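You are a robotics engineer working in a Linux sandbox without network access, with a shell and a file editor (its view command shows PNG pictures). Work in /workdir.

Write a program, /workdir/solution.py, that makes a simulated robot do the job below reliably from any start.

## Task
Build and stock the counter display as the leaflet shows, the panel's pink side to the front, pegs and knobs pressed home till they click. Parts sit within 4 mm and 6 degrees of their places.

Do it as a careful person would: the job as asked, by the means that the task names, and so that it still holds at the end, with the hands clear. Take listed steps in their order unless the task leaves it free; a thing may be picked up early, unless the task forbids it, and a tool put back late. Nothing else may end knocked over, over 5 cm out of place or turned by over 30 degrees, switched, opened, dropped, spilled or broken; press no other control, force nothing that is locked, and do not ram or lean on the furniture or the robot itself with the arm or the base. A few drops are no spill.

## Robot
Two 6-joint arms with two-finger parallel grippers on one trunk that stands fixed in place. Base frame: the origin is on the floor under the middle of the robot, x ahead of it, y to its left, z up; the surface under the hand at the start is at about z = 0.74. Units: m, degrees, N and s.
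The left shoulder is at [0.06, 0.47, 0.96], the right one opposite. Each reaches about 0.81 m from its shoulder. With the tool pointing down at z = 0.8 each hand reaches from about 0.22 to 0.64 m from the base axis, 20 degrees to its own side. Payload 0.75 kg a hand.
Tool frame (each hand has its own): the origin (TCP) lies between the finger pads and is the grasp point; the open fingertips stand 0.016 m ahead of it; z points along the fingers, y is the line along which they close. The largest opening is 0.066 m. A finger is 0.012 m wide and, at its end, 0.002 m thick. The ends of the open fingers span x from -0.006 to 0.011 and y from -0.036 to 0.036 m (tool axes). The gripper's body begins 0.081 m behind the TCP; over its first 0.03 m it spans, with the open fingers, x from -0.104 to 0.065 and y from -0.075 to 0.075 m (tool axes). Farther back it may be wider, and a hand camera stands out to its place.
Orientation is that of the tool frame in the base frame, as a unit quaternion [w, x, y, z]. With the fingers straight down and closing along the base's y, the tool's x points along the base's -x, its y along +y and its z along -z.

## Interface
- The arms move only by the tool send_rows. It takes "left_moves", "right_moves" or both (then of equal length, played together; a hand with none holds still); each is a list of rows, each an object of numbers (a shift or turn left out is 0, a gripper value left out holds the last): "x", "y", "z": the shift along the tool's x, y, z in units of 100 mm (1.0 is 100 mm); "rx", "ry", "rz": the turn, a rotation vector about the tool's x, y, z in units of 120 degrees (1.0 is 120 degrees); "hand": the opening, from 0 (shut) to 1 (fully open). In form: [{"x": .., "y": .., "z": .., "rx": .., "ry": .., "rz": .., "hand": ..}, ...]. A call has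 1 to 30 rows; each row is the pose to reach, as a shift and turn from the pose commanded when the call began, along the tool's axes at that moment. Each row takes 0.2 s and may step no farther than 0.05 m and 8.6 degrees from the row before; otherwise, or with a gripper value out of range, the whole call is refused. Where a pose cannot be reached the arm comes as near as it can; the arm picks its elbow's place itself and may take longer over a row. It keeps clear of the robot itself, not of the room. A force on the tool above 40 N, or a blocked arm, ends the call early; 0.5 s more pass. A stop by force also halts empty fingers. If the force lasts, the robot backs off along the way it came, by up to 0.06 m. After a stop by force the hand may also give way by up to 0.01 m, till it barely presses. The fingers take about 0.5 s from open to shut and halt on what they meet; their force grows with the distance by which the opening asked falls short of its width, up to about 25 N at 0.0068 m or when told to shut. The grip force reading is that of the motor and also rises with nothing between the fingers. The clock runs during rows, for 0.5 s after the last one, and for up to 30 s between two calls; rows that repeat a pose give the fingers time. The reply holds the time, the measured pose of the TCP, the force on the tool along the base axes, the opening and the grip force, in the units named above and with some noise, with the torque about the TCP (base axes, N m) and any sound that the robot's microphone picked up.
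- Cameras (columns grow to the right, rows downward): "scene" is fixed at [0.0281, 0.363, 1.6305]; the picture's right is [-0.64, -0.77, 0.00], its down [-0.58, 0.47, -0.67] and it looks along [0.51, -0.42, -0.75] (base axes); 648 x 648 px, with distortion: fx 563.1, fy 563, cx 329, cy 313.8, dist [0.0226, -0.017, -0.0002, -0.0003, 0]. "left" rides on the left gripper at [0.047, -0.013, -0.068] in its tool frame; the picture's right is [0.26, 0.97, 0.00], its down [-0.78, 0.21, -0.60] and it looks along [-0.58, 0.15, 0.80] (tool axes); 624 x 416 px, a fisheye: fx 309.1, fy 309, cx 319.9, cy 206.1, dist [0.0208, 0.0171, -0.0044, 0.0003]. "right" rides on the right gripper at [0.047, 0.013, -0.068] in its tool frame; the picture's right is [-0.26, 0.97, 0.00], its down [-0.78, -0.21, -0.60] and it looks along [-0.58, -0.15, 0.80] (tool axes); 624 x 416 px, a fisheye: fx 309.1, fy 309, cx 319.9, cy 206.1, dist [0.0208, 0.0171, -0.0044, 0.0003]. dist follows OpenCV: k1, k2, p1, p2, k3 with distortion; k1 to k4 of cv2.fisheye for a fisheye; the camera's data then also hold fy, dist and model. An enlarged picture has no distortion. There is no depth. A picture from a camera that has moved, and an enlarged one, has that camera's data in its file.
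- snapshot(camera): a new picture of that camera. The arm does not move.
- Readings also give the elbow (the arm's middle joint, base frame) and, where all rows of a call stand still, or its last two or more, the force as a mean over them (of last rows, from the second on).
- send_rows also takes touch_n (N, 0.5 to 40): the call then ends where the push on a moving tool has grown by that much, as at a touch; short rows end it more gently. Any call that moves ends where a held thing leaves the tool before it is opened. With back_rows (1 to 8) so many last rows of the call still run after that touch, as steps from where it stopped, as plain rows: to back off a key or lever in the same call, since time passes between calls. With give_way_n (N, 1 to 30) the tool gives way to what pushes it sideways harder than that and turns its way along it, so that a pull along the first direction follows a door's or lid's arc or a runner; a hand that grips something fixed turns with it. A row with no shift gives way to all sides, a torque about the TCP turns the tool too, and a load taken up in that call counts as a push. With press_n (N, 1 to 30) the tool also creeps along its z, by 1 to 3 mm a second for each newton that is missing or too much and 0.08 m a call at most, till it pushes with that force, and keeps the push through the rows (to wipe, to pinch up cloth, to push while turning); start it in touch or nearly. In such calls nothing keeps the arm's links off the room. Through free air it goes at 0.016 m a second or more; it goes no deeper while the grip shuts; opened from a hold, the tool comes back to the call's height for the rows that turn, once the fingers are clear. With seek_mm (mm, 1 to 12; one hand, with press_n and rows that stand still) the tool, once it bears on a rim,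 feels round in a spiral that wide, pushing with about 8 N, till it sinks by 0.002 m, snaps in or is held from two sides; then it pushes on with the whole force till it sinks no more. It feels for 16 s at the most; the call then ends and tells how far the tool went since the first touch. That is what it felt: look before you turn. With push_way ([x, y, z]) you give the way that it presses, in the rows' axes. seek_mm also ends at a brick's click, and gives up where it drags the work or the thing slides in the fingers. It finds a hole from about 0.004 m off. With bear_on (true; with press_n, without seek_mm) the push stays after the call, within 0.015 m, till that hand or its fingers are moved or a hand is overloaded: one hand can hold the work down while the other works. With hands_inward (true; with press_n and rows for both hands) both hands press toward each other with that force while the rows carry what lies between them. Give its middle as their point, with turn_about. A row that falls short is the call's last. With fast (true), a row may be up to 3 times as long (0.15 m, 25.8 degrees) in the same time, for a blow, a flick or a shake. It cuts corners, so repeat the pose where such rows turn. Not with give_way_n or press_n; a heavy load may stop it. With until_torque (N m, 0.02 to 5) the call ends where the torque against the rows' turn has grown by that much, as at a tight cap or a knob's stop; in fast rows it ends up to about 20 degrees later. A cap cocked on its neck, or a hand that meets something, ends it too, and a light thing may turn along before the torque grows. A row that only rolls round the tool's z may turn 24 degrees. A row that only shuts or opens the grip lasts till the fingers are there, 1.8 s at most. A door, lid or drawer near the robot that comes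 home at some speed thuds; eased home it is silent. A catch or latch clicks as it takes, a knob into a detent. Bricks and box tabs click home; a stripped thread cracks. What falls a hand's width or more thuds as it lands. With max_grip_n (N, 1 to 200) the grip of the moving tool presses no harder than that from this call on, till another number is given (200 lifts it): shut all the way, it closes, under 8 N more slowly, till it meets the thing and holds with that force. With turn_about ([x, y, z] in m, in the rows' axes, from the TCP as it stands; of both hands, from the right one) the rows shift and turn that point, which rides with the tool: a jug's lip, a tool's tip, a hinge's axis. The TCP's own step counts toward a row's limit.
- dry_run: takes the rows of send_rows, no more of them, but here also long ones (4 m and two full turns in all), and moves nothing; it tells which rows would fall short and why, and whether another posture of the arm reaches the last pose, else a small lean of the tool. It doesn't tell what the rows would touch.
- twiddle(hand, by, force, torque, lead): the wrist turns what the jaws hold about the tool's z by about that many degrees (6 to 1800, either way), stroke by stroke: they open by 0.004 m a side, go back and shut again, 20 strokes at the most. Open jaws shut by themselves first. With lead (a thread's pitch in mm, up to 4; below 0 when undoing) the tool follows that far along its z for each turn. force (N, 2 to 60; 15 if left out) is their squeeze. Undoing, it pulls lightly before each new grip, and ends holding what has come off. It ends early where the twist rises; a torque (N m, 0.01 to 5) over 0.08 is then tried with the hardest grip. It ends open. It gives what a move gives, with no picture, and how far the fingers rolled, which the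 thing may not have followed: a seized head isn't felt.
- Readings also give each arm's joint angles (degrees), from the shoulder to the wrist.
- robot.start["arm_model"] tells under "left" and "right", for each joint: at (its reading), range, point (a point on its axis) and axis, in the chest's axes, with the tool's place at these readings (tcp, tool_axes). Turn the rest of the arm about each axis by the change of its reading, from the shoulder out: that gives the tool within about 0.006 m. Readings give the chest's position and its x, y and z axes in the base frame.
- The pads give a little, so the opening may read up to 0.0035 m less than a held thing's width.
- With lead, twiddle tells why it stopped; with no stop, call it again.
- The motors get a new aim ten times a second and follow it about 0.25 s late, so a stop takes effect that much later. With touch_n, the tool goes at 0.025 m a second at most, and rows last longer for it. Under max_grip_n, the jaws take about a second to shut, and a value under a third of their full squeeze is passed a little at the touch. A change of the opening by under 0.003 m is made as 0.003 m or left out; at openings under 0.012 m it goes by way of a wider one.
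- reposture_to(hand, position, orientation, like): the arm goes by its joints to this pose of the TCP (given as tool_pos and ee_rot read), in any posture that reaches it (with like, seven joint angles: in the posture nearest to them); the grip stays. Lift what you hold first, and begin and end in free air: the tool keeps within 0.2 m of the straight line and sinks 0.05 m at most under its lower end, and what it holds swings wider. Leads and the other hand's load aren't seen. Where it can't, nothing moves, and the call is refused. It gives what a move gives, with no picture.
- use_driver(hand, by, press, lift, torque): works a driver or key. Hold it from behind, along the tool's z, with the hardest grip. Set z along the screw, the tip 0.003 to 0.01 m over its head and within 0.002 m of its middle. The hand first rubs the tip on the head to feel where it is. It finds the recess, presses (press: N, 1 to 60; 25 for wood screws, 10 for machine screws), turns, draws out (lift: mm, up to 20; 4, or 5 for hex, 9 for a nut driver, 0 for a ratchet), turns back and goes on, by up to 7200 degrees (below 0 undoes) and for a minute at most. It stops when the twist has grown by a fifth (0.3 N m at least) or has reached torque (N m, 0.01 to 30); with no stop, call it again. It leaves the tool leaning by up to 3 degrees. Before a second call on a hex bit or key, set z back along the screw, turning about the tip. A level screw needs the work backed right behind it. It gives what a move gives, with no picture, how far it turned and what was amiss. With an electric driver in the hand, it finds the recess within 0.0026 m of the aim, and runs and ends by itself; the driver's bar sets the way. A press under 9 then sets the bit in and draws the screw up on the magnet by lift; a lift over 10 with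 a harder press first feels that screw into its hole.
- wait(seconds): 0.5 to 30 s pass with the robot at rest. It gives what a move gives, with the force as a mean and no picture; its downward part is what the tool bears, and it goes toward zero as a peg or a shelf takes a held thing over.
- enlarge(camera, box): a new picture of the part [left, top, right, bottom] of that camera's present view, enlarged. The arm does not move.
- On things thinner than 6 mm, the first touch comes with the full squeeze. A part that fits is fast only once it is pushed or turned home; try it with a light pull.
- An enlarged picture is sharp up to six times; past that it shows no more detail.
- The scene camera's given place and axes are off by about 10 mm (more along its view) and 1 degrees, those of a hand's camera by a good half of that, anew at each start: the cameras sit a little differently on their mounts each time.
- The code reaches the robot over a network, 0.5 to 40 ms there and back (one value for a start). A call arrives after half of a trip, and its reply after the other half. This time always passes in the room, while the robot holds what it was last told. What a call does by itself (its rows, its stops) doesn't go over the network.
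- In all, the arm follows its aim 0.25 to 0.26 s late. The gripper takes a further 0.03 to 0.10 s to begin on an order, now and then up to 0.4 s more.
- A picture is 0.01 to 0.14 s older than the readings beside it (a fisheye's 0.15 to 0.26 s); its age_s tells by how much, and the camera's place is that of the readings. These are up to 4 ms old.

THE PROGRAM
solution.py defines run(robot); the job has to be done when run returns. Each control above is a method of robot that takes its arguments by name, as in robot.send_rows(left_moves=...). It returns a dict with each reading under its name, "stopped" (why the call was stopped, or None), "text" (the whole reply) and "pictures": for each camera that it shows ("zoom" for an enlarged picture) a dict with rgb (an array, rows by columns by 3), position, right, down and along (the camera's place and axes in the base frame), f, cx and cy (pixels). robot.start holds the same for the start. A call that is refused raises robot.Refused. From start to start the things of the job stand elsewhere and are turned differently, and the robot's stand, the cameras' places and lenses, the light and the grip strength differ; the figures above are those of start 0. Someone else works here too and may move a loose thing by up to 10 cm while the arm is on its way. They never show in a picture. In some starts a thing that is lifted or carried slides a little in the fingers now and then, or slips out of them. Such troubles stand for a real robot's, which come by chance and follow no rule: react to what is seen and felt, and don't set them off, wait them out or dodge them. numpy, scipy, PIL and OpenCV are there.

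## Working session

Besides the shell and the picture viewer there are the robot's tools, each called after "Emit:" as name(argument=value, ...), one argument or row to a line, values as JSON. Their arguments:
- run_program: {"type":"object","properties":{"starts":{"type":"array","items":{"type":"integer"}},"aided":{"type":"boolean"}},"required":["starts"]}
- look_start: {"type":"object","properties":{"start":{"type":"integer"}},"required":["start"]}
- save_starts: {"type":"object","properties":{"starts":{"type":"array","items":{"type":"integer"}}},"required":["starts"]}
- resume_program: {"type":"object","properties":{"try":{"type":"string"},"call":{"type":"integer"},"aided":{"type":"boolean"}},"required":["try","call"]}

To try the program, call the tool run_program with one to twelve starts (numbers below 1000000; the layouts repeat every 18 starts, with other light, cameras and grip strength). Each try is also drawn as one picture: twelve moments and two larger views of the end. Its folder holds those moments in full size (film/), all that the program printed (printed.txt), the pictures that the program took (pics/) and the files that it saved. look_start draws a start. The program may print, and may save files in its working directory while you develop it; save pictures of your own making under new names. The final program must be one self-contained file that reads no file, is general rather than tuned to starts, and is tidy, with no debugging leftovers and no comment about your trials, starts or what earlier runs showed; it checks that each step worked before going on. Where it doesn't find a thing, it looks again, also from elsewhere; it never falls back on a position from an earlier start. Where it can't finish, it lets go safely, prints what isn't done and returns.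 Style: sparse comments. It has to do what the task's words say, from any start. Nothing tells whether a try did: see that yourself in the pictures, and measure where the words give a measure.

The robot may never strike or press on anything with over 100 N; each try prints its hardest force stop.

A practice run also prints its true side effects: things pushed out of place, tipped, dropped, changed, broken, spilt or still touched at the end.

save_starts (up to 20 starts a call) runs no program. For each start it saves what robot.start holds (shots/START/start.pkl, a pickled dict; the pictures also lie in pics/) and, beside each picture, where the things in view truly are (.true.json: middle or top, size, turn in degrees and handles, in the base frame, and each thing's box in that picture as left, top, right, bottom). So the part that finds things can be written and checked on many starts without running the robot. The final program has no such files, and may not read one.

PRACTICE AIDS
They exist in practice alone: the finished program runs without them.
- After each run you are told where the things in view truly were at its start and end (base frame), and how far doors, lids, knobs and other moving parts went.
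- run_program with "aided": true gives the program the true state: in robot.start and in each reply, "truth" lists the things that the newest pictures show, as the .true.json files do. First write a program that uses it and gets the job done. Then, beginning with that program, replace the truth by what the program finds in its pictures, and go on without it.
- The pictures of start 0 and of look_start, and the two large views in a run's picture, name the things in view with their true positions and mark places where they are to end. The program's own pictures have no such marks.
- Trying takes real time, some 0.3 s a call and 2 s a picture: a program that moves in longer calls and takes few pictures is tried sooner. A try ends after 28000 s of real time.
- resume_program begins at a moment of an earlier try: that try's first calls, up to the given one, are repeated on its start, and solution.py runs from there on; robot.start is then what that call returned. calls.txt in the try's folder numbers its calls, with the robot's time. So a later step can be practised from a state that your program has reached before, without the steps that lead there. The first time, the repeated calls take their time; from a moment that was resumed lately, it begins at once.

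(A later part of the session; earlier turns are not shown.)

```bash
cd /workdir; cat src/09_handling.py src/10_base.py
```

```text
# ---------------------------------------------------------------- handling

TIP = np.array([0.0037, 0, 0.016])  # the middle between the fingertips, in the tool frame
STAND_OFF = 0.045


def pinches(points, closings, ways):
    """Tool poses with the fingertips at the points, closing along the given lines and pointing the given ways."""
    poses = frame(points, ways, closings)
    return np.concatenate([poses, poses @ turn(np.pi * Z)]) @ pose(-TIP)


def leaning(azimuths, tilts):
    return heading(azimuths) * np.sin(tilts)[:, None] - Z * np.cos(tilts)[:, None]


def backed(poses, distance):
    return poses @ pose(-distance * Z)


class Lost(Trouble):
    """A part is not where it was thought to be."""

    def __init__(self, body):
        super().__init__(f"the {body.name} is not where it was")
        self.body = body


class Handler(Finder):
    """Takes parts up and sets them down."""

    def fitness(self, arm, stations, width, skip, bonus, most=150):
        """Rates sets of tool poses by their reach and room; -inf where any pose of a set is no good."""
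        q, slack = arm.solve(stations)
        smooth = (abs(np.diff(q, axis=1)).max((1, 2), initial=0) < 1.2)
        comfort = 2 * np.minimum(slack.min(1), 0.3) - 20 * np.maximum(29 * DEG - q[..., 2].min(1), 0)
        score = np.where((slack.min(1) > 0.02) & smooth, bonus + comfort, -np.inf)
        rated = np.full(len(score), -np.inf)
        order = np.argsort(-score)[:np.isfinite(score).sum()]
        for some in np.array_split(order, np.arange(most, len(order), most))[:8]:
            if len(some):
                room = self.clearance(arm, q[some].reshape(-1, 6), width, None, skip, True).reshape(len(some), -1).min(1)
                rated[some] = np.where(room > 0.0015, score[some] - 0.004 / np.clip(room, 1e-4, 0.02), -np.inf)
            if np.isfinite(rated).sum() > most / 3:
                break
        return rated

    def pick_stations(self, body, grasps, lift):
        tools = body.pose @ grasps
        return np.stack([backed(tools, STAND_OFF), backed(tools, STAND_OFF / 2), tools, shifted(tools, lift)], -3)

    def place_stations(self, tools, hover):
        return np.stack([shifted(tools, hover), tools, backed(tools, STAND_OFF / 2), backed(tools, STAND_OFF)], -3)

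    def choose(self, body, grasps, bonus, opening, lift, targets=None, hover=None, held=None):
        """The arm and grasp (with its number) that suit both where a part is and one of the poses it may be given."""
        best, held = (-np.inf, None, None, None), grasps if held is None else held
        for arm in (arm for arm in self.arms if not arm.load):
            score, hand = bonus, arm.hand_beads(opening)[::3]
            for poses, beads, room in ((held, arm.palm, 0.005), (backed(grasps, STAND_OFF), hand, 0.012)):
                gaps = body.shape.distance(apply(poses, beads[:, :3])) - beads[:, 3]
                score = np.where(gaps.min(1) > room, score, -np.inf)
            if targets is not None:
                stations = self.place_stations(targets[:, None] @ held, hover)
                q, slack = arm.solve(self.pick_stations(body, grasps, lift))
                swing = abs(arm.solve(stations[:, :, 0])[0] - q[:, -1])[..., 3:].sum(-1)
                score = self.fitness(arm, stations.reshape(-1, *stations.shape[2:]), opening, [body],
                                     (np.where(slack.min(1) > 0.02, score, -np.inf) - 0.06 * swing).ravel(), 400)
                score = score.reshape(len(targets), -1).max(0)
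            score = self.fitness(arm, self.pick_stations(body, grasps, lift), opening, [body], score)
            best = max(best, (score.max(), arm, grasps[score.argmax()], score.argmax()), key=lambda choice: choice[0])
        if best[1] is None:
            raise Trouble(f"no way to hold the {body.name}")
        print("GRASP", body.name, best[1].side, fmt(apply(best[2], TIP) / MM), "z", fmt(best[2][:3, 2], 2), "x", fmt(best[2][:3, 0], 2), round(best[0], 2))
        return best[1:]

    def make_way(self, arm, goal):
        """Parks the other arm if it stands near where this one is going."""
        other = self.other(arm)
        mine, theirs = arm.beads(arm.solve(goal)[0])[0], other.beads(other.joints)[0]
        if cdist(mine, theirs).min() < 0.16:
            self.park(other)

    def sight(self, camera, body, point=(0, 0, 0), radius=None, others=(), least=0.5):
        """Looks at a point of a body. Returns whether the body is there."""
        target = apply(body.pose, point)
        shot = self.shoot(camera, None if radius is None else target, radius)
        found = self.study(shot, body, least)
        for other in others:
            self.study(shot, other, least)
        return found is not None and found[0] >= least

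    def approach(self, arm, body, grasp, opening, doubt, radius=None, tolerance=1 * MM):
        """Brings the open fingers round a part, having looked at it from close by."""
        arm.opening = opening
        self.make_way(arm, body.pose @ grasp)
        self.travel(arm, backed(body.pose @ grasp, STAND_OFF), hand=opening)
        body.loosen(doubt)
        if not self.sight(arm.camera, body, apply(grasp, TIP), radius):
            raise Lost(body)
        self.line(arm, backed(body.pose @ grasp, 0.022))
        self.settle(arm, backed(body.pose @ grasp, 0.022), TIP, 1.5 * tolerance, 1.5 * DEG, 3, arm.tool.pose[:3, 2])
        if not self.sight(arm.camera, body, apply(grasp, TIP), radius):
            raise Lost(body)
        self.line(arm, body.pose @ grasp, 0.008)
        self.settle(arm, body.pose @ grasp, TIP, tolerance, 1.0 * DEG, 5)

    def clasp(self, arm, body, grasp, thickness, more=0.003, play=2.0):
        """Shuts the fingers on a part, which then rides with the tool."""
        self.grip(arm, 0)
        if not thickness - 0.0042 < arm.width < thickness + more or arm.width < 0.0004:
            self.release(arm)
            raise Trouble(f"the fingers missed the {body.name}")
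        body.attach(arm.tool)
        body.local = shifted(body.local, -apply(body.local @ grasp, TIP)[1] * Y)
        body.loosen(variances(np.array([0.5, 0.3, 0.5]) * play, play), arm.tool.pose @ pose(TIP))
        arm.load, arm.held_width = body, min(arm.width, thickness)

    def check_hold(self, arm):
        if arm.width < arm.held_width - 0.0035 or arm.width < 0.0003:
            part, arm.load = arm.load, None
            part.attach(None)
            raise Lost(part)

    def release(self, arm, doubt=variances(1.0, 1.0), opening=None):
        """Opens the fingers and draws them straight back."""
        body, arm.load = arm.load, None
        if body:
            body.attach(None)
            body.loosen(doubt)
        self.grip(arm, opening or arm.opening)
        self.line(arm, backed(arm.tool.pose, STAND_OFF))

    def best_target(self, arm, targets, hover, bonus=0.0):
        """Of the poses that the load may be given, the one that suits the arm best."""
        stations = self.place_stations(targets @ inv(arm.load.local), hover)
        score = self.fitness(arm, stations, min(arm.opening, arm.width + 0.016), [arm.load], bonus)
        if np.isinf(score.max()):
            raise Trouble(f"no way to set the {arm.load.name} down")
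        return targets[score.argmax()]

    def lift(self, arm, shift, step=0.012):
        start, name = arm.tool.pose, arm.load.name
        risen = self.line(arm, shifted(start, shift), step)
        self.check_hold(arm)
        if not risen:
            self.line(arm, start, step)
            self.release(arm)
            raise Trouble(f"the {name} did not come up")

    def set_down(self, arm, target):
        """Lowers the load to a pose on a surface and lets go."""
        goal = target @ inv(arm.load.local)
        self.make_way(arm, goal)
        self.travel(arm, shifted(goal, 0.04 * Z))
        self.line(arm, shifted(goal, 0.004 * Z))
        self.line(arm, shifted(goal, -0.001 * Z), 0.003, -1.5 * Z)
        self.release(arm, level(1.5, 0, 0.3, 0.5) if arm.load in self.tubs else variances(2, 5))

# ---------------------------------------------------------------- bringing the base within reach

WORK = np.array([0.36, -0.01, -90 * DEG])  # where both arms reach all of the display
DRAG, DRAG_RADIUS = 13.0, 0.094  # the table's friction on the base, and its mean lever
LATTICE = np.array([0.015, 0.015, 7.5 * DEG])
TUB_OPENING, KNOB_OPENING = 0.056, 0.042


def round_grasps(depth, tilts):
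    """Grasps across an upright round thing, and a bonus for the upright ones."""
    azimuth, tilt = grid(np.arange(0, 180, 12) * DEG, np.array(tilts) * DEG).T
    grasps = pinches(-depth * Z, heading(azimuth + np.pi / 2), leaning(azimuth, tilt))
    return grasps, np.tile(-0.8 * tilt ** 2, 2)


def base_handles():
    """Pinches on the walls of the wells and sockets: a tool pose in the base's frame, the wall's thickness, a toll."""
    walls = [((u, WELL_V, -7.5), Y, 31, (-36, -20, 0, 20, 36), 0) for u in (-37.5, 37.5)]
    walls += [((u, -68.5, -7.5), X, 13, (-36, -20, 0, 20, 36), 0) for u in WELLS[::2]]
    walls += [((u, SOCKET_V, -4.5), Y, 15.3, (-18, 18), 4) for u in (-157.4, 157.4)]
    for point, along, width, tilts, toll in walls:
        for tilt in np.array(tilts) * DEG:
            for grasp in pinches((np.array([point]) - along * point[2] * np.sin(tilt) * (0.5 if toll else 1)) * MM,
                                 np.cross(along, Z), along * np.sin(tilt) - Z * np.cos(tilt)):
                yield grasp, width * MM, toll + 3 * (1 - np.cos(tilt))


def base_pose(state):
    return pose(state * [1, 1, 0] + (TABLE + BASE_HEIGHT * MM) * Z, spin(2, state[..., 2]))


def state_of(place):
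    return np.r_[place[:2, 3], bearing(place[:3, 0])]


def drag_wrench(move, lever):
    """The force and the torque at a handle, `lever` away from the middle, for a move (x, y, yaw) of the base."""
    scale = DRAG / norm(move * [1, 1, DRAG_RADIUS])[..., None]
    force = scale * move * [1, 1, 0]
    return force, scale * move * [0, 0, DRAG_RADIUS ** 2] - np.cross(lever * [1, 1, 0], force)


class Dragger(Handler):
    """Clears the way, and slides and turns the base to where it can be built on."""

    def base_state(self):
        return state_of(self.base.pose)

    def mounted(self):
        return [body for body in self.things if body.parent is self.base]

    def base_lattice(self):
        """The cells, states and room of the free places for the base; the first is where it stands."""
        cells = grid(np.arange(-26, 12), np.arange(-16, 17), np.arange(48))
        cells = cells[np.argsort(cells.any(1), kind="stable")]
        states = self.base_state() + cells * LATTICE
        inside = (abs(states[:, :2] - (0.5, -0.05)) < (0.2, 0.16)).all(1) | (abs(cells[:, :2]) < 2).all(1)
        cells, states = cells[inside], states[inside]
        rim = np.array([(u, v, -30) for u, v in grid(np.linspace(-165, 165, 23), np.linspace(-75, 75, 11))
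                        if abs(u) == 165 or abs(v) == 75]) * MM
        flat = grid(MAP_X, MAP_Y, [TABLE + 0.004])[:, None]
        chart = self.gaps(flat, 0.0, [self.base, *self.tubs, *self.knobs, *self.mounted()], floor=-1).reshape(len(MAP_X), -1)
        room = []
        for some in np.array_split(states, 40):
            at = ((apply(base_pose(some), rim)[..., :2] - (MAP_X[0], MAP_Y[0])) / CELL).astype(np.float32)
            room += list(cv2.remap(chart.astype(np.float32), at[..., 1], at[..., 0], cv2.INTER_LINEAR).min(1))
        free = np.array(room) > min(0.012, room[0] - 0.002)
        return cells[free], states[free], np.array(room)[free]

    def base_way(self, pinch_torque):
        """The cheapest chain of strokes (arm, grasp, wall, states) that brings the base to its place."""
        cells, states, room = self.base_lattice()
        moves = np.array([m for m in grid(*[(-1, 0, 1)] * 3) if m.any()])
        lengths = norm(moves * [1, 1, 0.8]).astype(np.float32)
        index = np.full((60, 60, 48), len(cells))
        index[tuple(cells.T)] = np.arange(len(cells))
        after = np.array([index[tuple(((cells + m) % index.shape).T)] for m in moves])
        options, tolls, torques = [], [], []
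        others = [body for body in self.things + self.fixtures if body not in self.mounted()]
        for arm, (grasp, wall, toll) in itertools.product(self.arms, base_handles()):
            hand = arm.hand_beads(wall + 0.013)
            near = apply(self.base.pose @ np.array([grasp, backed(grasp, STAND_OFF)]), hand[:, :3])
            if arm.load or self.gaps(near, hand[:, 3], others, floor=-1).min() < 0.008:
                continue
            tools = base_pose(states) @ grasp
            fits = (arm.solve(tools)[1] > 0.1) & (apply(tools, arm.palm[-8:, :3])[..., 0].min(1) > PLATFORM_X + 0.01)
            fits[fits] = arm.solve(backed(tools[fits], STAND_OFF))[1] > 0.04
            if fits.any():
                lever = spin(2, states[0, 2] + np.arange(48) * LATTICE[2]) @ grasp[:3, 3]
                torque = abs(drag_wrench(moves[:, None] * LATTICE, lever)[1][..., 2])
                options.append((arm, grasp, wall))
                torques.append(np.where(torque < pinch_torque, 2 * torque, np.inf))
                tolls.append(np.where(fits, 1 + 0.02 / np.clip(room, 0.003, 0.05) + toll, np.inf))
        if not options:
            return None
        tolls, torques = np.array(tolls, np.float32), np.array(torques, np.float32)
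        away = norm(np.column_stack([states[:, :2] - WORK[:2], wrap(states[:, 2] - WORK[2])]) / LATTICE)
        barred = np.column_stack([np.where(np.isinf(tolls), tolls, 0), np.full(len(options), np.inf, np.float32)])
        left = barred + np.r_[np.where(away < 1.8, 8 * away, np.inf), 0].astype(np.float32)
        for _ in range(150):
            before = left.copy()
            for m, length in enumerate(lengths):
                onward = length * (tolls + torques[:, m, cells[:, 2]]) + left[:, after[m]]
                np.minimum(left[:, :-1], onward, out=left[:, :-1])
            np.minimum(left, left.min(0) + barred + 18, out=left)
            if (before == left).all():
                break
        strokes, node = [], 0
        while np.isfinite(left[:, node].min()):
            k = left[:, node].argmin()
            way = [states[node]]
            while True:
                onward = lengths * (tolls[k, node] + torques[k, :, cells[node, 2]]) + left[k, after[:, node]]
                if onward.min() > left[k, node] + 1e-3:
                    break
                way.append(way[-1] + moves[onward.argmin()] * LATTICE)
                node = after[onward.argmin(), node]
            if away[node] < 1.8 and left[:, node].min() > 8 * away[node] - 1e-3:
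                goal = np.r_[WORK[:2], way[-1][2] + wrap(WORK[2] - way[-1][2])]
                return strokes + [(*options[k], np.array(way[:max(1, len(way) - 1)] + [goal]))]
            strokes.append((*options[k], np.array(way)))

    def take_round(self, body, targets, hover=0.04 * Z):
        """Picks up a tub or a knob so that it can be given one of the target poses."""
        tub = body in self.tubs
        opening = TUB_OPENING if tub else KNOB_OPENING
        grasps, bonus = round_grasps(0.018 if tub else 0.004, np.arange(-50, 51, 10))
        grasps = inv(body.pose) @ pose(body.position) @ grasps
        arm, grasp, _ = self.choose(body, grasps, bonus, opening, 0.045 * Z, targets, hover)
        self.approach(arm, body, grasp, opening, level(3, 0) if tub else variances(np.array([2, 2, 2]), 0), 0.04)
        self.clasp(arm, body, grasp, 0.041 if tub else 0.027)
        self.lift(arm, 0.045 * Z)
        return arm

    def set_aside(self, body, swept):
        """Moves a loose part to a free place away from the base's way."""
        places = grid(np.arange(0.26, 0.47, 0.02), np.arange(-0.54, 0.39, 0.02), [TABLE + 0.004])
        places = places[(self.gaps(places[:, None], 0.0, [body], most=0.07, floor=-1) > 0.06) & (swept(places) > 0.07)]
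        places = places[np.argsort(norm(places - body.position))[:60:5]]
        places[:, 2] = body.position[2]
        targets = np.array([pose(place, spin(2, yaw) @ body.pose[:3, :3])
                            for place in places for yaw in np.arange(-60, 61, 30) * DEG])
        arm = self.take_round(body, targets)
        way = norm(targets[:, :3, 3] - body.position)
        self.set_down(arm, self.best_target(arm, targets, 0.04 * Z, -2 * way))

    def stroke(self, arm, grasp, wall, states):
        """Pinches a wall of the base and leads the base through the states, as long as it follows."""
        self.approach(arm, self.base, grasp, wall + 0.013, level(2, 1))
        self.clasp(arm, self.base, grasp, wall + 0.002)
        self.base.attach(None)
        arm.load, aimed = None, states[0]
        states[1:-1] = (states[:-2] + 2 * states[1:-1] + states[2:]) / 4
        for leg in np.array_split(states[1:], int(np.ceil((len(states) - 1) / 3))) + [states[-1:]] * 2:
            now = self.base_state()
            now[2] = aimed[2] + wrap(now[2] - aimed[2])
            slid = state_of(inv(base_pose(now)) @ arm.tool.pose @ inv(grasp))
            if abs(slid[2]) > 14 * DEG or arm.width < 0.6 * wall or norm((now - states[-1]) / LATTICE) < 0.4:
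                break
            held, way = standing(*slid[:2], 0, slid[2]) @ grasp, np.vstack([now, leg])
            way = np.array([np.interp(np.arange(0, len(leg) + 0.1, 0.5), range(len(way)), column) for column in way.T]).T
            places, aimed = base_pose(way[1:]), leg[-1]
            wrench = np.hstack(drag_wrench(np.diff(way, axis=0), (places @ held - places)[:, :3, 3])) - [0, 0, 1.5, 0, 0, 0]
            went = self.follow(arm, arm.solve(places @ held)[0], wrench)
            place = base_pose(state_of(arm.tool.pose @ inv(held)))
            self.base.put(place, level(2.5, 7, 0.3, 0.5), about=pose(apply(place @ grasp, TIP)))
            seen = self.sight(arm.camera, self.base)
            print("LEG", went, seen, np.round((self.base_state() - aimed)[:2] / MM), round(wrap(self.base_state() - aimed)[2] / DEG, 1), np.round(slid / [MM, MM, DEG], 1), arm.width, arm.force)
            if not (went and seen):
                break
        self.relax(arm)
        self.release(arm)
        self.base.loosen(level(2, 2))
        if not self.sight(arm.camera, self.base):
            raise Lost(self.base)

    def base_placed(self, leniency=1):
        miss = self.base_state() - WORK
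        return norm(miss[:2]) < 0.013 * leniency and abs(wrap(miss[2])) < 4 * DEG * leniency

    def bring_base(self):
        for _ in range(14):
            if self.base_placed():
                return
            strokes = self.base_way(0.4) or self.base_way(0.9)
            if not strokes:
                break
            places = base_pose(np.vstack([stroke[-1] for stroke in strokes]))

            def swept(points):
                return self.base.shape.distance(apply(inv(places), points)).min(0)

            for body in self.tubs + self.knobs:
                if not body.parent and swept(body.position[None] - 0.01 * Z)[0] < 0.045:
                    self.set_aside(body, swept)
            self.stroke(*strokes[0])
        raise Trouble("the base is not within reach")
```

```bash
cd /workdir; cat src/03_vision.py src/04_belief.py src/05_arm.py
```

```text
# ---------------------------------------------------------------- pictures

TABLE_COLOUR = np.array([0.795, 1.0, 0.835])
COLOURS = {  # hue and its half width, then the ranges of saturation and brightness
    "pink": (338, 15, 0.22, 0.85, 0.15, 9), "red": (357, 9, 0.55, 9, 0.15, 9),
    "orange": (21, 11, 0.62, 9, 0.35, 9), "wood": (34, 17, 0.27, 0.70, 0.10, 9),
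    "yellow": (50, 11, 0.62, 9, 0.20, 9), "green": (108, 20, 0.42, 9, 0.25, 9),
    "blue": (208, 17, 0.45, 9, 0.15, 9), "purple": (268, 22, 0.38, 9, 0.12, 9),
    "table": (135, 40, 0.10, 0.40, 0.12, 9), "white": (0, 999, -9, 0.13, 0.42, 9),
    "steel": (0, 999, -9, 0.13, 0.22, 9), "black": (0, 999, -9, 0.16, -9, 9), "finger": (0, 999, -9, 9, -9, 0.26)}


def likeness(hsv, colour):
    hue, width, s0, s1, v0, v1 = COLOURS[colour]
    h, s, v = hsv[..., 0], hsv[..., 1], hsv[..., 2]
    margins = ((width - abs((h - hue + 180) % 360 - 180)) / 8, (s - s0) / 0.08, (s1 - s) / 0.08,
               (v - v0) / 0.1, (v1 - v) / 0.1)
    return np.clip(0.5 + np.min(margins, axis=0), 0, 1)


def camera_pose(picture):
    u, _, v = np.linalg.svd(np.column_stack([picture["right"], picture["down"], picture["along"]]))
    return pose(picture["position"], u @ v)


class View:
    """One picture with its lens; points and rays are in the camera's own axes."""

    def __init__(self, picture, gain=1.0):
        self.rgb = np.minimum(picture["rgb"] * (gain / 255), np.min(gain)).astype(np.float32)
        self.height, self.width = self.rgb.shape[:2]
        self.focal = np.array([picture["f"], picture.get("fy", picture["f"])])
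        self.middle = np.array([picture["cx"], picture["cy"]])
        self.fisheye = picture.get("model") == "fisheye"
        self.dist = np.asarray(picture.get("dist", np.zeros(4)), float)
        self.hsv = cv2.cvtColor(cv2.GaussianBlur(self.rgb, (0, 0), 0.8), cv2.COLOR_RGB2HSV)
        self.colour = self.likeness = None

    def reduced(self, factor):
        """The same view with pixels that are larger by the factor."""
        if factor < 1.2:
            return self
        small = copy.copy(self)
        small.rgb = cv2.resize(self.rgb, None, fx=1 / factor, fy=1 / factor, interpolation=cv2.INTER_AREA)
        small.height, small.width = small.rgb.shape[:2]
        small.focal, small.middle = self.focal / factor, (self.middle + 0.5) / factor - 0.5
        small.hsv, small.colour = cv2.cvtColor(small.rgb, cv2.COLOR_RGB2HSV), None
        return small

    def _bend(self, radius):
        k = self.dist
        if self.fisheye:
            t2 = radius ** 2
            return radius * (1 + t2 * (k[0] + t2 * (k[1] + t2 * (k[2] + t2 * k[3]))))
        r2 = np.minimum(radius ** 2, 2.5)
        return radius * (1 + r2 * (k[0] + r2 * k[1]))

    def project(self, points):
        side = np.maximum(norm(points[..., :2]), 1e-12)
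        depth = points[..., 2]
        radius = np.minimum(np.arctan2(side, depth), 1.6) if self.fisheye else side / np.maximum(depth, 1e-4)
        return points[..., :2] * (self._bend(radius) / side)[..., None] * self.focal + self.middle

    def rays(self, pixels):
        flat = (np.asarray(pixels, float) - self.middle) / self.focal
        bent = np.maximum(norm(flat), 1e-12)
        radius = bent
        for _ in range(5):
            radius = radius * bent / self._bend(radius)
        angle = radius if self.fisheye else np.arctan(radius)
        return np.concatenate([flat * (np.sin(angle) / bent)[..., None], np.cos(angle)[..., None]], -1)

    def shows(self, pixels, border=3):
        inside = ((pixels >= border) & (pixels <= [self.width - 1 - border, self.height - 1 - border])).all(-1)
        return inside & (norm(pixels - self.middle) < 1.08 * self.focal[0]) if self.fisheye else inside

    def like(self, colour):
        if colour != self.colour:
            self.colour, self.likeness = colour, likeness(self.hsv, colour).astype(np.float32)
        return self.likeness

    def layers(self, colour, levels, window):
        """Likeness, its slope and the colour slope's tensor in a window, at blurs that double with the level."""
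        image = np.dstack([self.like(colour)[window], np.sqrt(self.rgb[window])])
        for _ in range(levels + 1):
            blurred = cv2.GaussianBlur(image, (0, 0), 1.0)
            gx, gy = (cv2.Sobel(blurred, cv2.CV_32F, *order) * 0.375 for order in ((1, 0), (0, 1)))
            tensor = [np.einsum("ijk,ijk->ij", a[..., 1:], b[..., 1:]) for a, b in ((gx, gx), (gx, gy), (gy, gy))]
            yield np.dstack([cv2.dilate(blurred[..., 0], np.ones((3, 3))), gx[..., 0], gy[..., 0]] + tensor)
            image = cv2.pyrDown(image)

    def sample(self, image, pixels):
        pixels = pixels.astype(np.float32)
        return cv2.remap(image, pixels[..., 0], pixels[..., 1], cv2.INTER_LINEAR, borderMode=cv2.BORDER_REPLICATE)


class Sight:
    """The edges of a shape that a view should show, if the shape lies at `place` before the camera."""

    def __init__(self, view, shape, place, hidden, most=420):
        self.view, self.shape = view, shape
        eye = inv(place)[:3, 3]
        marks, groups = shape.outline(eye)
        to_eye = unit(eye - marks[:, 0])
        facing = (marks[:, 2:] * to_eye[:, None]).sum(-1) > 0
        pixels = view.project(apply(place, marks[:, 0]))
        keep = np.flatnonzero(facing.any(1) & view.shows(pixels) & (norm(np.cross(marks[:, 1], to_eye)) > 0.15))
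        step = 3.0
        while True:
            cells = np.column_stack([groups[keep], pixels[keep] // step])
            keep = keep[np.unique(cells, axis=0, return_index=True)[1]]
            if len(keep) <= 1.5 * most:
                break
            step *= 1.5
        lifted = marks[keep, 0] + 4e-4 * unit(marks[keep, 2] + marks[keep, 3])
        covered = hidden(apply(place, lifted))
        for solid in shape.solids:
            covered |= solid.blocks(lifted, eye)
        keep = keep[~covered]
        self.marks, self.groups, self.border = marks[keep], groups[keep], ~facing[keep].all(1)
        self.index = keep
        self.move(place)

    def move(self, place):
        """Pixels, outward normals and how the pixels follow a twist of the shape."""
        point, tangent, first, second = self.marks.transpose(1, 0, 2)
        self.pixels = self.view.project(apply(place, point))
        slope = np.stack([self.view.project(apply(place, point + 1e-5 * e)) - self.pixels for e in np.eye(3)], -1) / 1e-5
        self.along = unit((slope @ tangent[..., None])[..., 0])
        self.normals = self.along[:, ::-1] * [1, -1]
        outward = (slope @ (first + second)[..., None])[..., 0]
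        self.normals *= np.where((outward * self.normals).sum(1) < 0, -1, 1)[:, None]
        self.follow = np.concatenate([slope, np.cross(point[:, None], slope)], -1)
        self.across = (self.normals[:, None] @ self.follow)[:, 0]

    def search(self, spread):
        """The twist, of those that `spread` allows, that best lays the edges on the picture."""
        values, vectors = np.linalg.eigh(spread)
        root = vectors * np.sqrt(np.maximum(values, 1e-14))
        some = RNG.permutation(len(self.pixels))[:170]
        follow, across = self.follow[some] @ root, self.across[some] @ root
        nx, ny = self.normals[some].T
        weights = np.array([0 * nx, -nx * self.border[some], -ny * self.border[some]], np.float32).T
        squares = np.array([nx * nx, 2 * nx * ny, ny * ny], np.float32).T
        scatter = 1.3 * np.sqrt((across ** 2).sum(1).mean())
        if scatter < 1.5:
            return np.zeros(6)
        guesses = np.vstack([np.zeros(6), 1.3 * RNG.normal(size=(1400, 6))])
        level = int(np.clip(np.log2(max(scatter, 1) / 2.2), 0, 5))
        low = np.maximum(self.pixels.min(0) - 4 * scatter - 8, 0).astype(int)
        high = (self.pixels.max(0) + 4 * scatter + 8).astype(int)
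        pyramid = list(self.view.layers(self.shape.colour, level, np.s_[low[1]:high[1], low[0]:high[0]]))
        for level in [level] + [k for k in range(level, -1, -1) for _ in range(2)]:
            layers = pyramid[level]
            moved = (guesses @ follow.reshape(-1, 6).T).reshape(len(guesses), -1, 2)
            at = np.rint((self.pixels[some] - low + moved) / 2 ** level).astype(int)
            got = layers[np.clip(at[..., 1], 0, layers.shape[0] - 1), np.clip(at[..., 0], 0, layers.shape[1] - 1)]
            sharp = np.maximum((got[..., 3:] * squares).sum(-1), 0)
            sharp *= sharp / (got[..., 3] + got[..., 5] + 1e-6)
            score = 0.7 * np.clip((got[..., :3] * weights).sum(-1), -0.3, 0.8) \
                + (0.3 + 0.7 * got[..., 0]) * np.sqrt(sharp) / (np.sqrt(sharp) + 0.07)
            best = guesses[np.argsort(0.003 * (guesses ** 2).sum(1) - score.mean(1))[:24]]
            blur = np.linalg.inv(np.eye(6) * 3 + across.T @ across / len(some) * 6 / (1.1 * 2 ** level) ** 2)
            noise = RNG.multivariate_normal(np.zeros(6), blur + 0.15 * np.cov(best.T), 600, method="eigh")
            guesses = np.vstack([best, best[RNG.integers(0, 24, 600)] + noise])
        return root @ best[0]

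    def measure(self, reach):
        """For each mark, how far the nearest clear edge lies along its normal, and how clear it is."""
        steps = np.arange(-reach - 1.5, reach + 1.6, 0.5)
        line = self.pixels[:, None] + steps[:, None] * self.normals[:, None]
        colour = np.mean([self.view.sample(self.view.rgb, line + k * self.along[:, None]) for k in (-1.5, 0, 1.5)], 0)
        contrast = norm(colour[:, 4:] - colour[:, :-4]) / (0.25 + colour.mean((1, 2)))[:, None]
        peak = (contrast[:, 1:-1] >= contrast[:, :-2]) & (contrast[:, 1:-1] > contrast[:, 2:])
        steps = steps[3:-3]
        pick = np.argmax(peak * np.sqrt(contrast[:, 1:-1]) * np.exp(-0.5 * (steps / reach) ** 2), axis=1)
        rows = np.arange(len(pick))
        a, b, c = (contrast[rows, pick + k] for k in range(3))
        found = steps[pick] + 0.25 * np.clip((c - a) / (2 * b - a - c + 1e-9), -1, 1)
        sides = self.pixels[:, None] + (found[:, None] + [-4, -2, 2])[..., None] * self.normals[:, None]
        own = self.view.sample(self.view.like(self.shape.colour), sides)
        own = np.maximum(own[:, :2].max(1), own[:, 2] * ~self.border)
        return found, peak[rows, pick] * np.clip((b - 0.035) / 0.09, 0, 1) * (0.25 + 0.75 * own)


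def match(view, shape, place, spread, hidden):
    """Fits a shape to a view. Gives the evidence on its twist (matrix, vector), the share of its
    edges that the picture bears out, and their number."""
    sight = Sight(view, shape, place, hidden)
    if len(sight.pixels) < 12:
        return None
    twist = sight.search(spread)
    sight = Sight(view, shape, place @ nudge(twist), hidden)
    if len(sight.pixels) < 12:
        return None
    _, group, counts = np.unique(sight.groups, return_inverse=True, return_counts=True)
    variance = (0.35 ** 2 + (0.1 * MM * norm(sight.across[:, :3])) ** 2) * (1 + counts[group] / 4)
    halo = 0.0  # bright things look a little larger
    for reach, scale in ((4, 2.0), (3, 1.2), (2, 0.8), (2, 0.6)):
        found, clear = sight.measure(reach)
        rows = np.column_stack([sight.across, sight.border])
        wanted = found + sight.across @ twist
        for _ in range(3):
            miss = wanted - rows @ np.r_[twist, halo]
            weight = clear / (1 + (miss / scale) ** 2) ** 1.5 / variance
            h, g = rows.T @ (rows * weight[:, None]), rows.T @ (weight * wanted)
            h[6, 6] += 1 / 0.3 ** 2
            info, pull = h[:6, :6] - np.outer(h[6, :6], h[6, :6]) / h[6, 6], g[:6] - h[6, :6] * g[6] / h[6, 6]
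            twist = spread @ np.linalg.solve(np.eye(6) + info @ spread, pull)
            halo = (g[6] - h[6, :6] @ twist) / h[6, 6]
        sight.move(place @ nudge(twist))
    good = np.minimum(2 * clear, 1) * (abs(miss) < 1.2)
    sight.good = good
    return info, pull, good.mean(), good.sum(), twist, sight


# ---------------------------------------------------------------- what is believed

class Belief:
    """One Gaussian over small corrections to every uncertain pose and joint."""

    def __init__(self, size=216):
        self.cov = np.zeros((size, size))
        self.members = []

    def enrol(self, member, count):
        first = self.members[-1].slot.stop if self.members else 0
        self.members.append(member)
        return slice(first, first + count)

    def reset(self, slot, cov):
        self.cov[slot], self.cov[:, slot] = 0, 0
        self.cov[slot, slot] = cov

    def rewrite(self, slot, rows):
        self.cov[slot] = rows @ self.cov
        self.cov[:, slot] = self.cov @ rows.T

    def learn(self, rows, info, pull, floor):
        shared = self.cov @ rows.T
        gain = shared @ np.linalg.inv(np.eye(len(rows)) + info @ (rows @ shared + floor))
        self.cov -= gain @ info @ shared.T
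        self.cov = (self.cov + self.cov.T) / 2
        step = gain @ pull
        for member in self.members:
            member.correct(step[member.slot])

    def save(self):
        return self.cov.copy(), [(member, dict(vars(member))) for member in self.members]

    def restore(self, saved):
        self.cov = saved[0].copy()
        for member, state in saved[1]:
            vars(member).update(state)


class Body:
    """An uncertain pose, given in the room or in another body."""

    def __init__(self, belief, name, shape=None):
        self.belief, self.name, self.shape = belief, name, shape
        self.slot = belief.enrol(self, 6)
        self.parent, self.local, self.known = None, np.eye(4), False
        self.beads = shape.beads() if shape else None

    @property
    def pose(self):
        return self.parent.pose @ self.local if self.parent else self.local

    @property
    def position(self):
        return self.pose[:3, 3]

    def correct(self, step):
        if step.any():
            self.local = self.local @ nudge(step)

    def slope(self):
        """How this body's twist in the room follows the belief's corrections."""
        rows = self.parent.slope() if self.parent else np.zeros((6, len(self.belief.cov)))
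        rows[:, self.slot] += adjoint(self.pose)
        return rows

    def slope_from(self, other):
        return adjoint(inv(self.pose)) @ (self.slope() - (other.slope() if other else 0))

    def put(self, place, cov, parent=None, about=None):
        """Starts afresh at a pose in the room; cov is given in the frame `about`."""
        self.parent, self.known = parent, True
        self.local = inv(parent.pose) @ place if parent else place
        self.belief.reset(self.slot, 0)
        self.loosen(cov, about)

    def loosen(self, cov, about=None):
        carry = np.eye(6) if about is None else adjoint(inv(self.pose) @ about)
        self.belief.cov[self.slot, self.slot] += carry @ cov @ carry.T

    def attach(self, parent):
        place = self.pose
        self.belief.rewrite(self.slot, self.slope_from(parent))
        self.parent, self.local = parent, inv(parent.pose) @ place if parent else place

    def doubt(self, other, point=(0, 0, 0)):
        """The covariance of a point of this body against another body, in the room's axes."""
        rows = self.pose[:3, :3] @ (adjoint(inv(pose(point))) @ self.slope_from(other))[:3]
        return rows @ self.belief.cov @ rows.T

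# ---------------------------------------------------------------- an arm

UPPER, FOREARM, HAND = np.array([0.05955, 0, 0.3]), 0.3, 0.2
LIMITS = np.array([[-170, -100, 12, -165, 10, -170], [170, 68, 170, 165, 122, 170]]) * DEG
SAG = np.array([0, 1.44, 0.7, 5, 3.2, 5]) * DEG
FRICTION = np.array([0.13, 0.47, 0.35, 0.15, 0.2, 0.18]) * DEG
LOAD_FRICTION = np.array([0, 0.66, 0.1, 0, 0, 0]) * DEG
STIFFNESS = np.array([200, 200, 400, 56, 88, 56])
WANDER = variances(0.5, 0.12)
OPENING = 0.066
FINGER = finger_beads()


def leeway(q):
    """How far joints are from their limits, and from folding the gripper against the forearm."""
    folded = np.maximum(103 * DEG - q[..., 4], 100 * DEG - abs(q[..., 5]))
    return np.minimum(np.minimum(q - LIMITS[0], LIMITS[1] - q).min(-1), folded)


class Arm:
    """Kinematics and their errors. Joint angles are the motors' own unless they are called true."""

    def __init__(self, belief, side, start):
        self.belief, self.side, self.sign = belief, side, 1 if side == "left" else -1
        self.mirror = np.array([self.sign, 1, 1, self.sign, 1, self.sign])
        self.shoulder = np.add(start["arm_model"][side]["point"][1], start["chest position"])
        self.slot = belief.enrol(self, 15)
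        self.errors = np.zeros(15)  # each joint's offset, its give under weight, and the shoulder's shift
        belief.reset(self.slot, np.diag(np.r_[np.array([0.9, 0.4, 0.4, 3, 1.5, 3, 0, 0.3, 0.5, 4, 4, 4]) * DEG,
                                              [5 * MM] * 3] ** 2))
        self.palm = palm_beads(self.sign)
        self.load, self.held_width, self.opening, self.way_out = None, 0.0, OPENING, None
        self.read(start)
        self.command = self.flange(self.joints)
        self.drift, self.stick = np.zeros(6), np.zeros(6)  # what is learnt of the joints' sag and friction
        self.calls = np.inf  # since the commanded pose was last known for sure
        self.tool, self.camera = Body(belief, side + " tool"), Body(belief, side)
        self.tool.put(self.pose, WANDER, self)
        self.mount = inv(self.command) @ camera_pose(start["pictures"][side])
        self.camera.put(self.tool.pose @ self.mount, variances(np.array([3.2, 3.2, 6.5]), 0.35), self.tool)

    def read(self, reply):
        w, x, y, z = reply[self.side + "_ee_rot"]
        reading = pose(reply[self.side + "_tool_pos"], Rotation.from_quat([x, y, z, w]).as_matrix())
        angles = np.delete(reply[self.side + "_joint angles"], 2) * DEG * self.mirror
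        reading[:3, :3] = between(reading, self.flange(angles), [0.4])[0, :3, :3]
        self.joints = self.refine(angles, reading)
        self.width = reply[self.side + "_grip_width"]
        self.force = np.array(reply.get(self.side + "_mean force", reply[self.side + "_wrist_force"]))

    def refine(self, joints, reading):
        """The joints near the given ones that lead to a pose that was read."""
        for _ in range(2):
            now = self.flange(joints)
            miss = np.r_[(reading - now)[:3, 3], rotvec(reading[:3, :3] @ now[:3, :3].T)]
            slope = self.jacobian(joints)
            joints = joints + np.linalg.solve(slope.T @ slope + 1e-5 * np.eye(6), slope.T @ miss)
        return joints

    def chain(self, q):
        """The points and directions of the six axes, and the tool's pose."""
        r1 = spin(2, -q[..., 0])
        r2 = r1 @ spin(1, q[..., 1])
        r3 = r2 @ spin(1, q[..., 2])
        r5 = r3 @ spin(2, -q[..., 3]) @ spin(1, q[..., 4])
        elbow = self.shoulder + r2 @ UPPER
        wrist = elbow + FOREARM * r3[..., 2]
        shoulder = np.broadcast_to(self.shoulder, elbow.shape)
        points = np.stack([shoulder, shoulder, elbow, wrist, wrist, wrist], -2)
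        axes = np.stack([-r1[..., 2], r1[..., 1], r1[..., 1], -r3[..., 2], r5[..., 1], -r5[..., 2]], -2)
        return points, axes, pose(wrist + HAND * r5[..., 2], r5 @ spin(2, -q[..., 5]))

    def flange(self, q):
        return self.chain(q)[2]

    def jacobian(self, q, point=None):
        points, axes, tool = self.chain(q)
        return np.vstack([np.cross(axes, (tool[:3, 3] if point is None else point) - points).T, axes.T])

    def weight(self, q):
        """The torque of the arm's own weight about each joint, in a measure of its own."""
        points, axes, tool = self.chain(q)
        masses = (points[..., 2, :], 1.0, 2), (points[..., 3, :], 0.7, 5), (apply(tool, (-0.012, 0, -0.12)), 1.0, 6)
        return sum(mass * (np.arange(6) < n) * (axes * np.cross(at[..., None, :] - points, -Z)).sum(-1)
                   for at, mass, n in masses)

    def true(self, q):
        return q + self.errors[:6] + self.errors[6:12] * self.weight(q)

    @property
    def pose(self):
        return shifted(self.flange(self.true(self.joints)), self.errors[12:])

    def slope(self):
        rows = np.zeros((6, len(self.belief.cov)))
        turns = self.jacobian(self.true(self.joints), -self.errors[12:])
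        rows[:, self.slot] = np.hstack([turns, turns * self.weight(self.joints), np.eye(6, 3)])
        return rows

    def correct(self, step):
        self.errors = self.errors + step

    def wander(self, since):
        """Lets the part of the tool's error that no joint explains change with the way gone."""
        keep = np.exp(-abs(self.joints - since).sum() / 1.2)
        self.belief.rewrite(self.tool.slot, keep * np.eye(len(self.belief.cov))[self.tool.slot])
        self.tool.local = nudge(keep * offset(np.eye(4), self.tool.local))
        self.tool.loosen((1 - keep ** 2) * WANDER)

    def tool_at(self, q):
        return shifted(self.flange(self.true(q)), self.errors[12:]) @ self.tool.local

    def solve(self, goal):
        """The joints that bring the tool to its true poses, and the slack (reachable if positive)."""
        goal = goal @ inv(self.tool.local)
        way = goal[..., :3, 3] - HAND * goal[..., :3, 2] - self.shoulder - self.errors[12:]
        upper, crank, span = norm(UPPER), np.arctan2(UPPER[0], UPPER[2]), norm(way)
        bend = np.arccos(np.clip((span ** 2 - upper ** 2 - FOREARM ** 2) / (2 * upper * FOREARM), -1, 1))
        q1, q3 = -bearing(way), bend + crank
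        q2 = np.arctan2(norm(way[..., :2]), way[..., 2]) - crank \
            - np.arctan2(FOREARM * np.sin(bend), upper + FOREARM * np.cos(bend))
        r = spin(1, -q2 - q3) @ spin(2, q1) @ goal[..., :3, :3]
        true = np.stack([q1, q2, q3, -bearing(r[..., :2, 2]), np.arccos(np.clip(r[..., 2, 2], -1, 1)),
                         -np.arctan2(r[..., 2, 1], -r[..., 2, 0])], -1)
        q = 2 * true - self.true(true)
        return q, np.minimum(leeway(q), (upper + FOREARM - 0.002 - span) / 0.06)

    def play(self, q):
        return FRICTION + self.stick + LOAD_FRICTION * abs(self.weight(q))

    def rest(self, q):
        """The command under which the joints stay at q without leaning on their friction."""
        return q - SAG * self.weight(q) + self.drift

    def give(self, q, force):
        """What the command has to add for the tool to push with a force, and a torque if one follows it."""
        return self.jacobian(q)[:len(force)].T @ force / STIFFNESS

    def hand_beads(self, width):
        finger = FINGER + [0, width / 2, 0, 0]
        return np.vstack([finger, finger * [1, -1, 1, 1], self.palm])

    def beads(self, q, width=None, load=None):
        """Centres and radii of spheres that fill the arm and, if given, spheres that ride on the tool."""
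        points, _, tool = self.chain(self.true(q))
        hand = self.hand_beads(self.width if width is None else width)
        hand = hand if load is None else np.vstack([hand, load])
        shoulder, elbow, wrist = (points[..., k:k + 1, :] for k in (1, 2, 3))
        links = [shoulder + np.linspace(0, 1, 5)[:, None] * (elbow - shoulder),
                 elbow + np.linspace(0.12, 0.9, 8)[:, None] * (wrist - elbow)]
        centres = np.concatenate(links + [apply(tool @ self.tool.local, hand[:, :3])], -2)
        return centres + self.errors[12:], np.r_[0.07, 0.06, 0.06, 0.065, 0.05, [0.038] * 8, hand[:, 3]]

    def load_beads(self):
        if self.load:
            return np.column_stack([apply(self.load.local, self.load.beads[:, :3]), self.load.beads[:, 3]])
```

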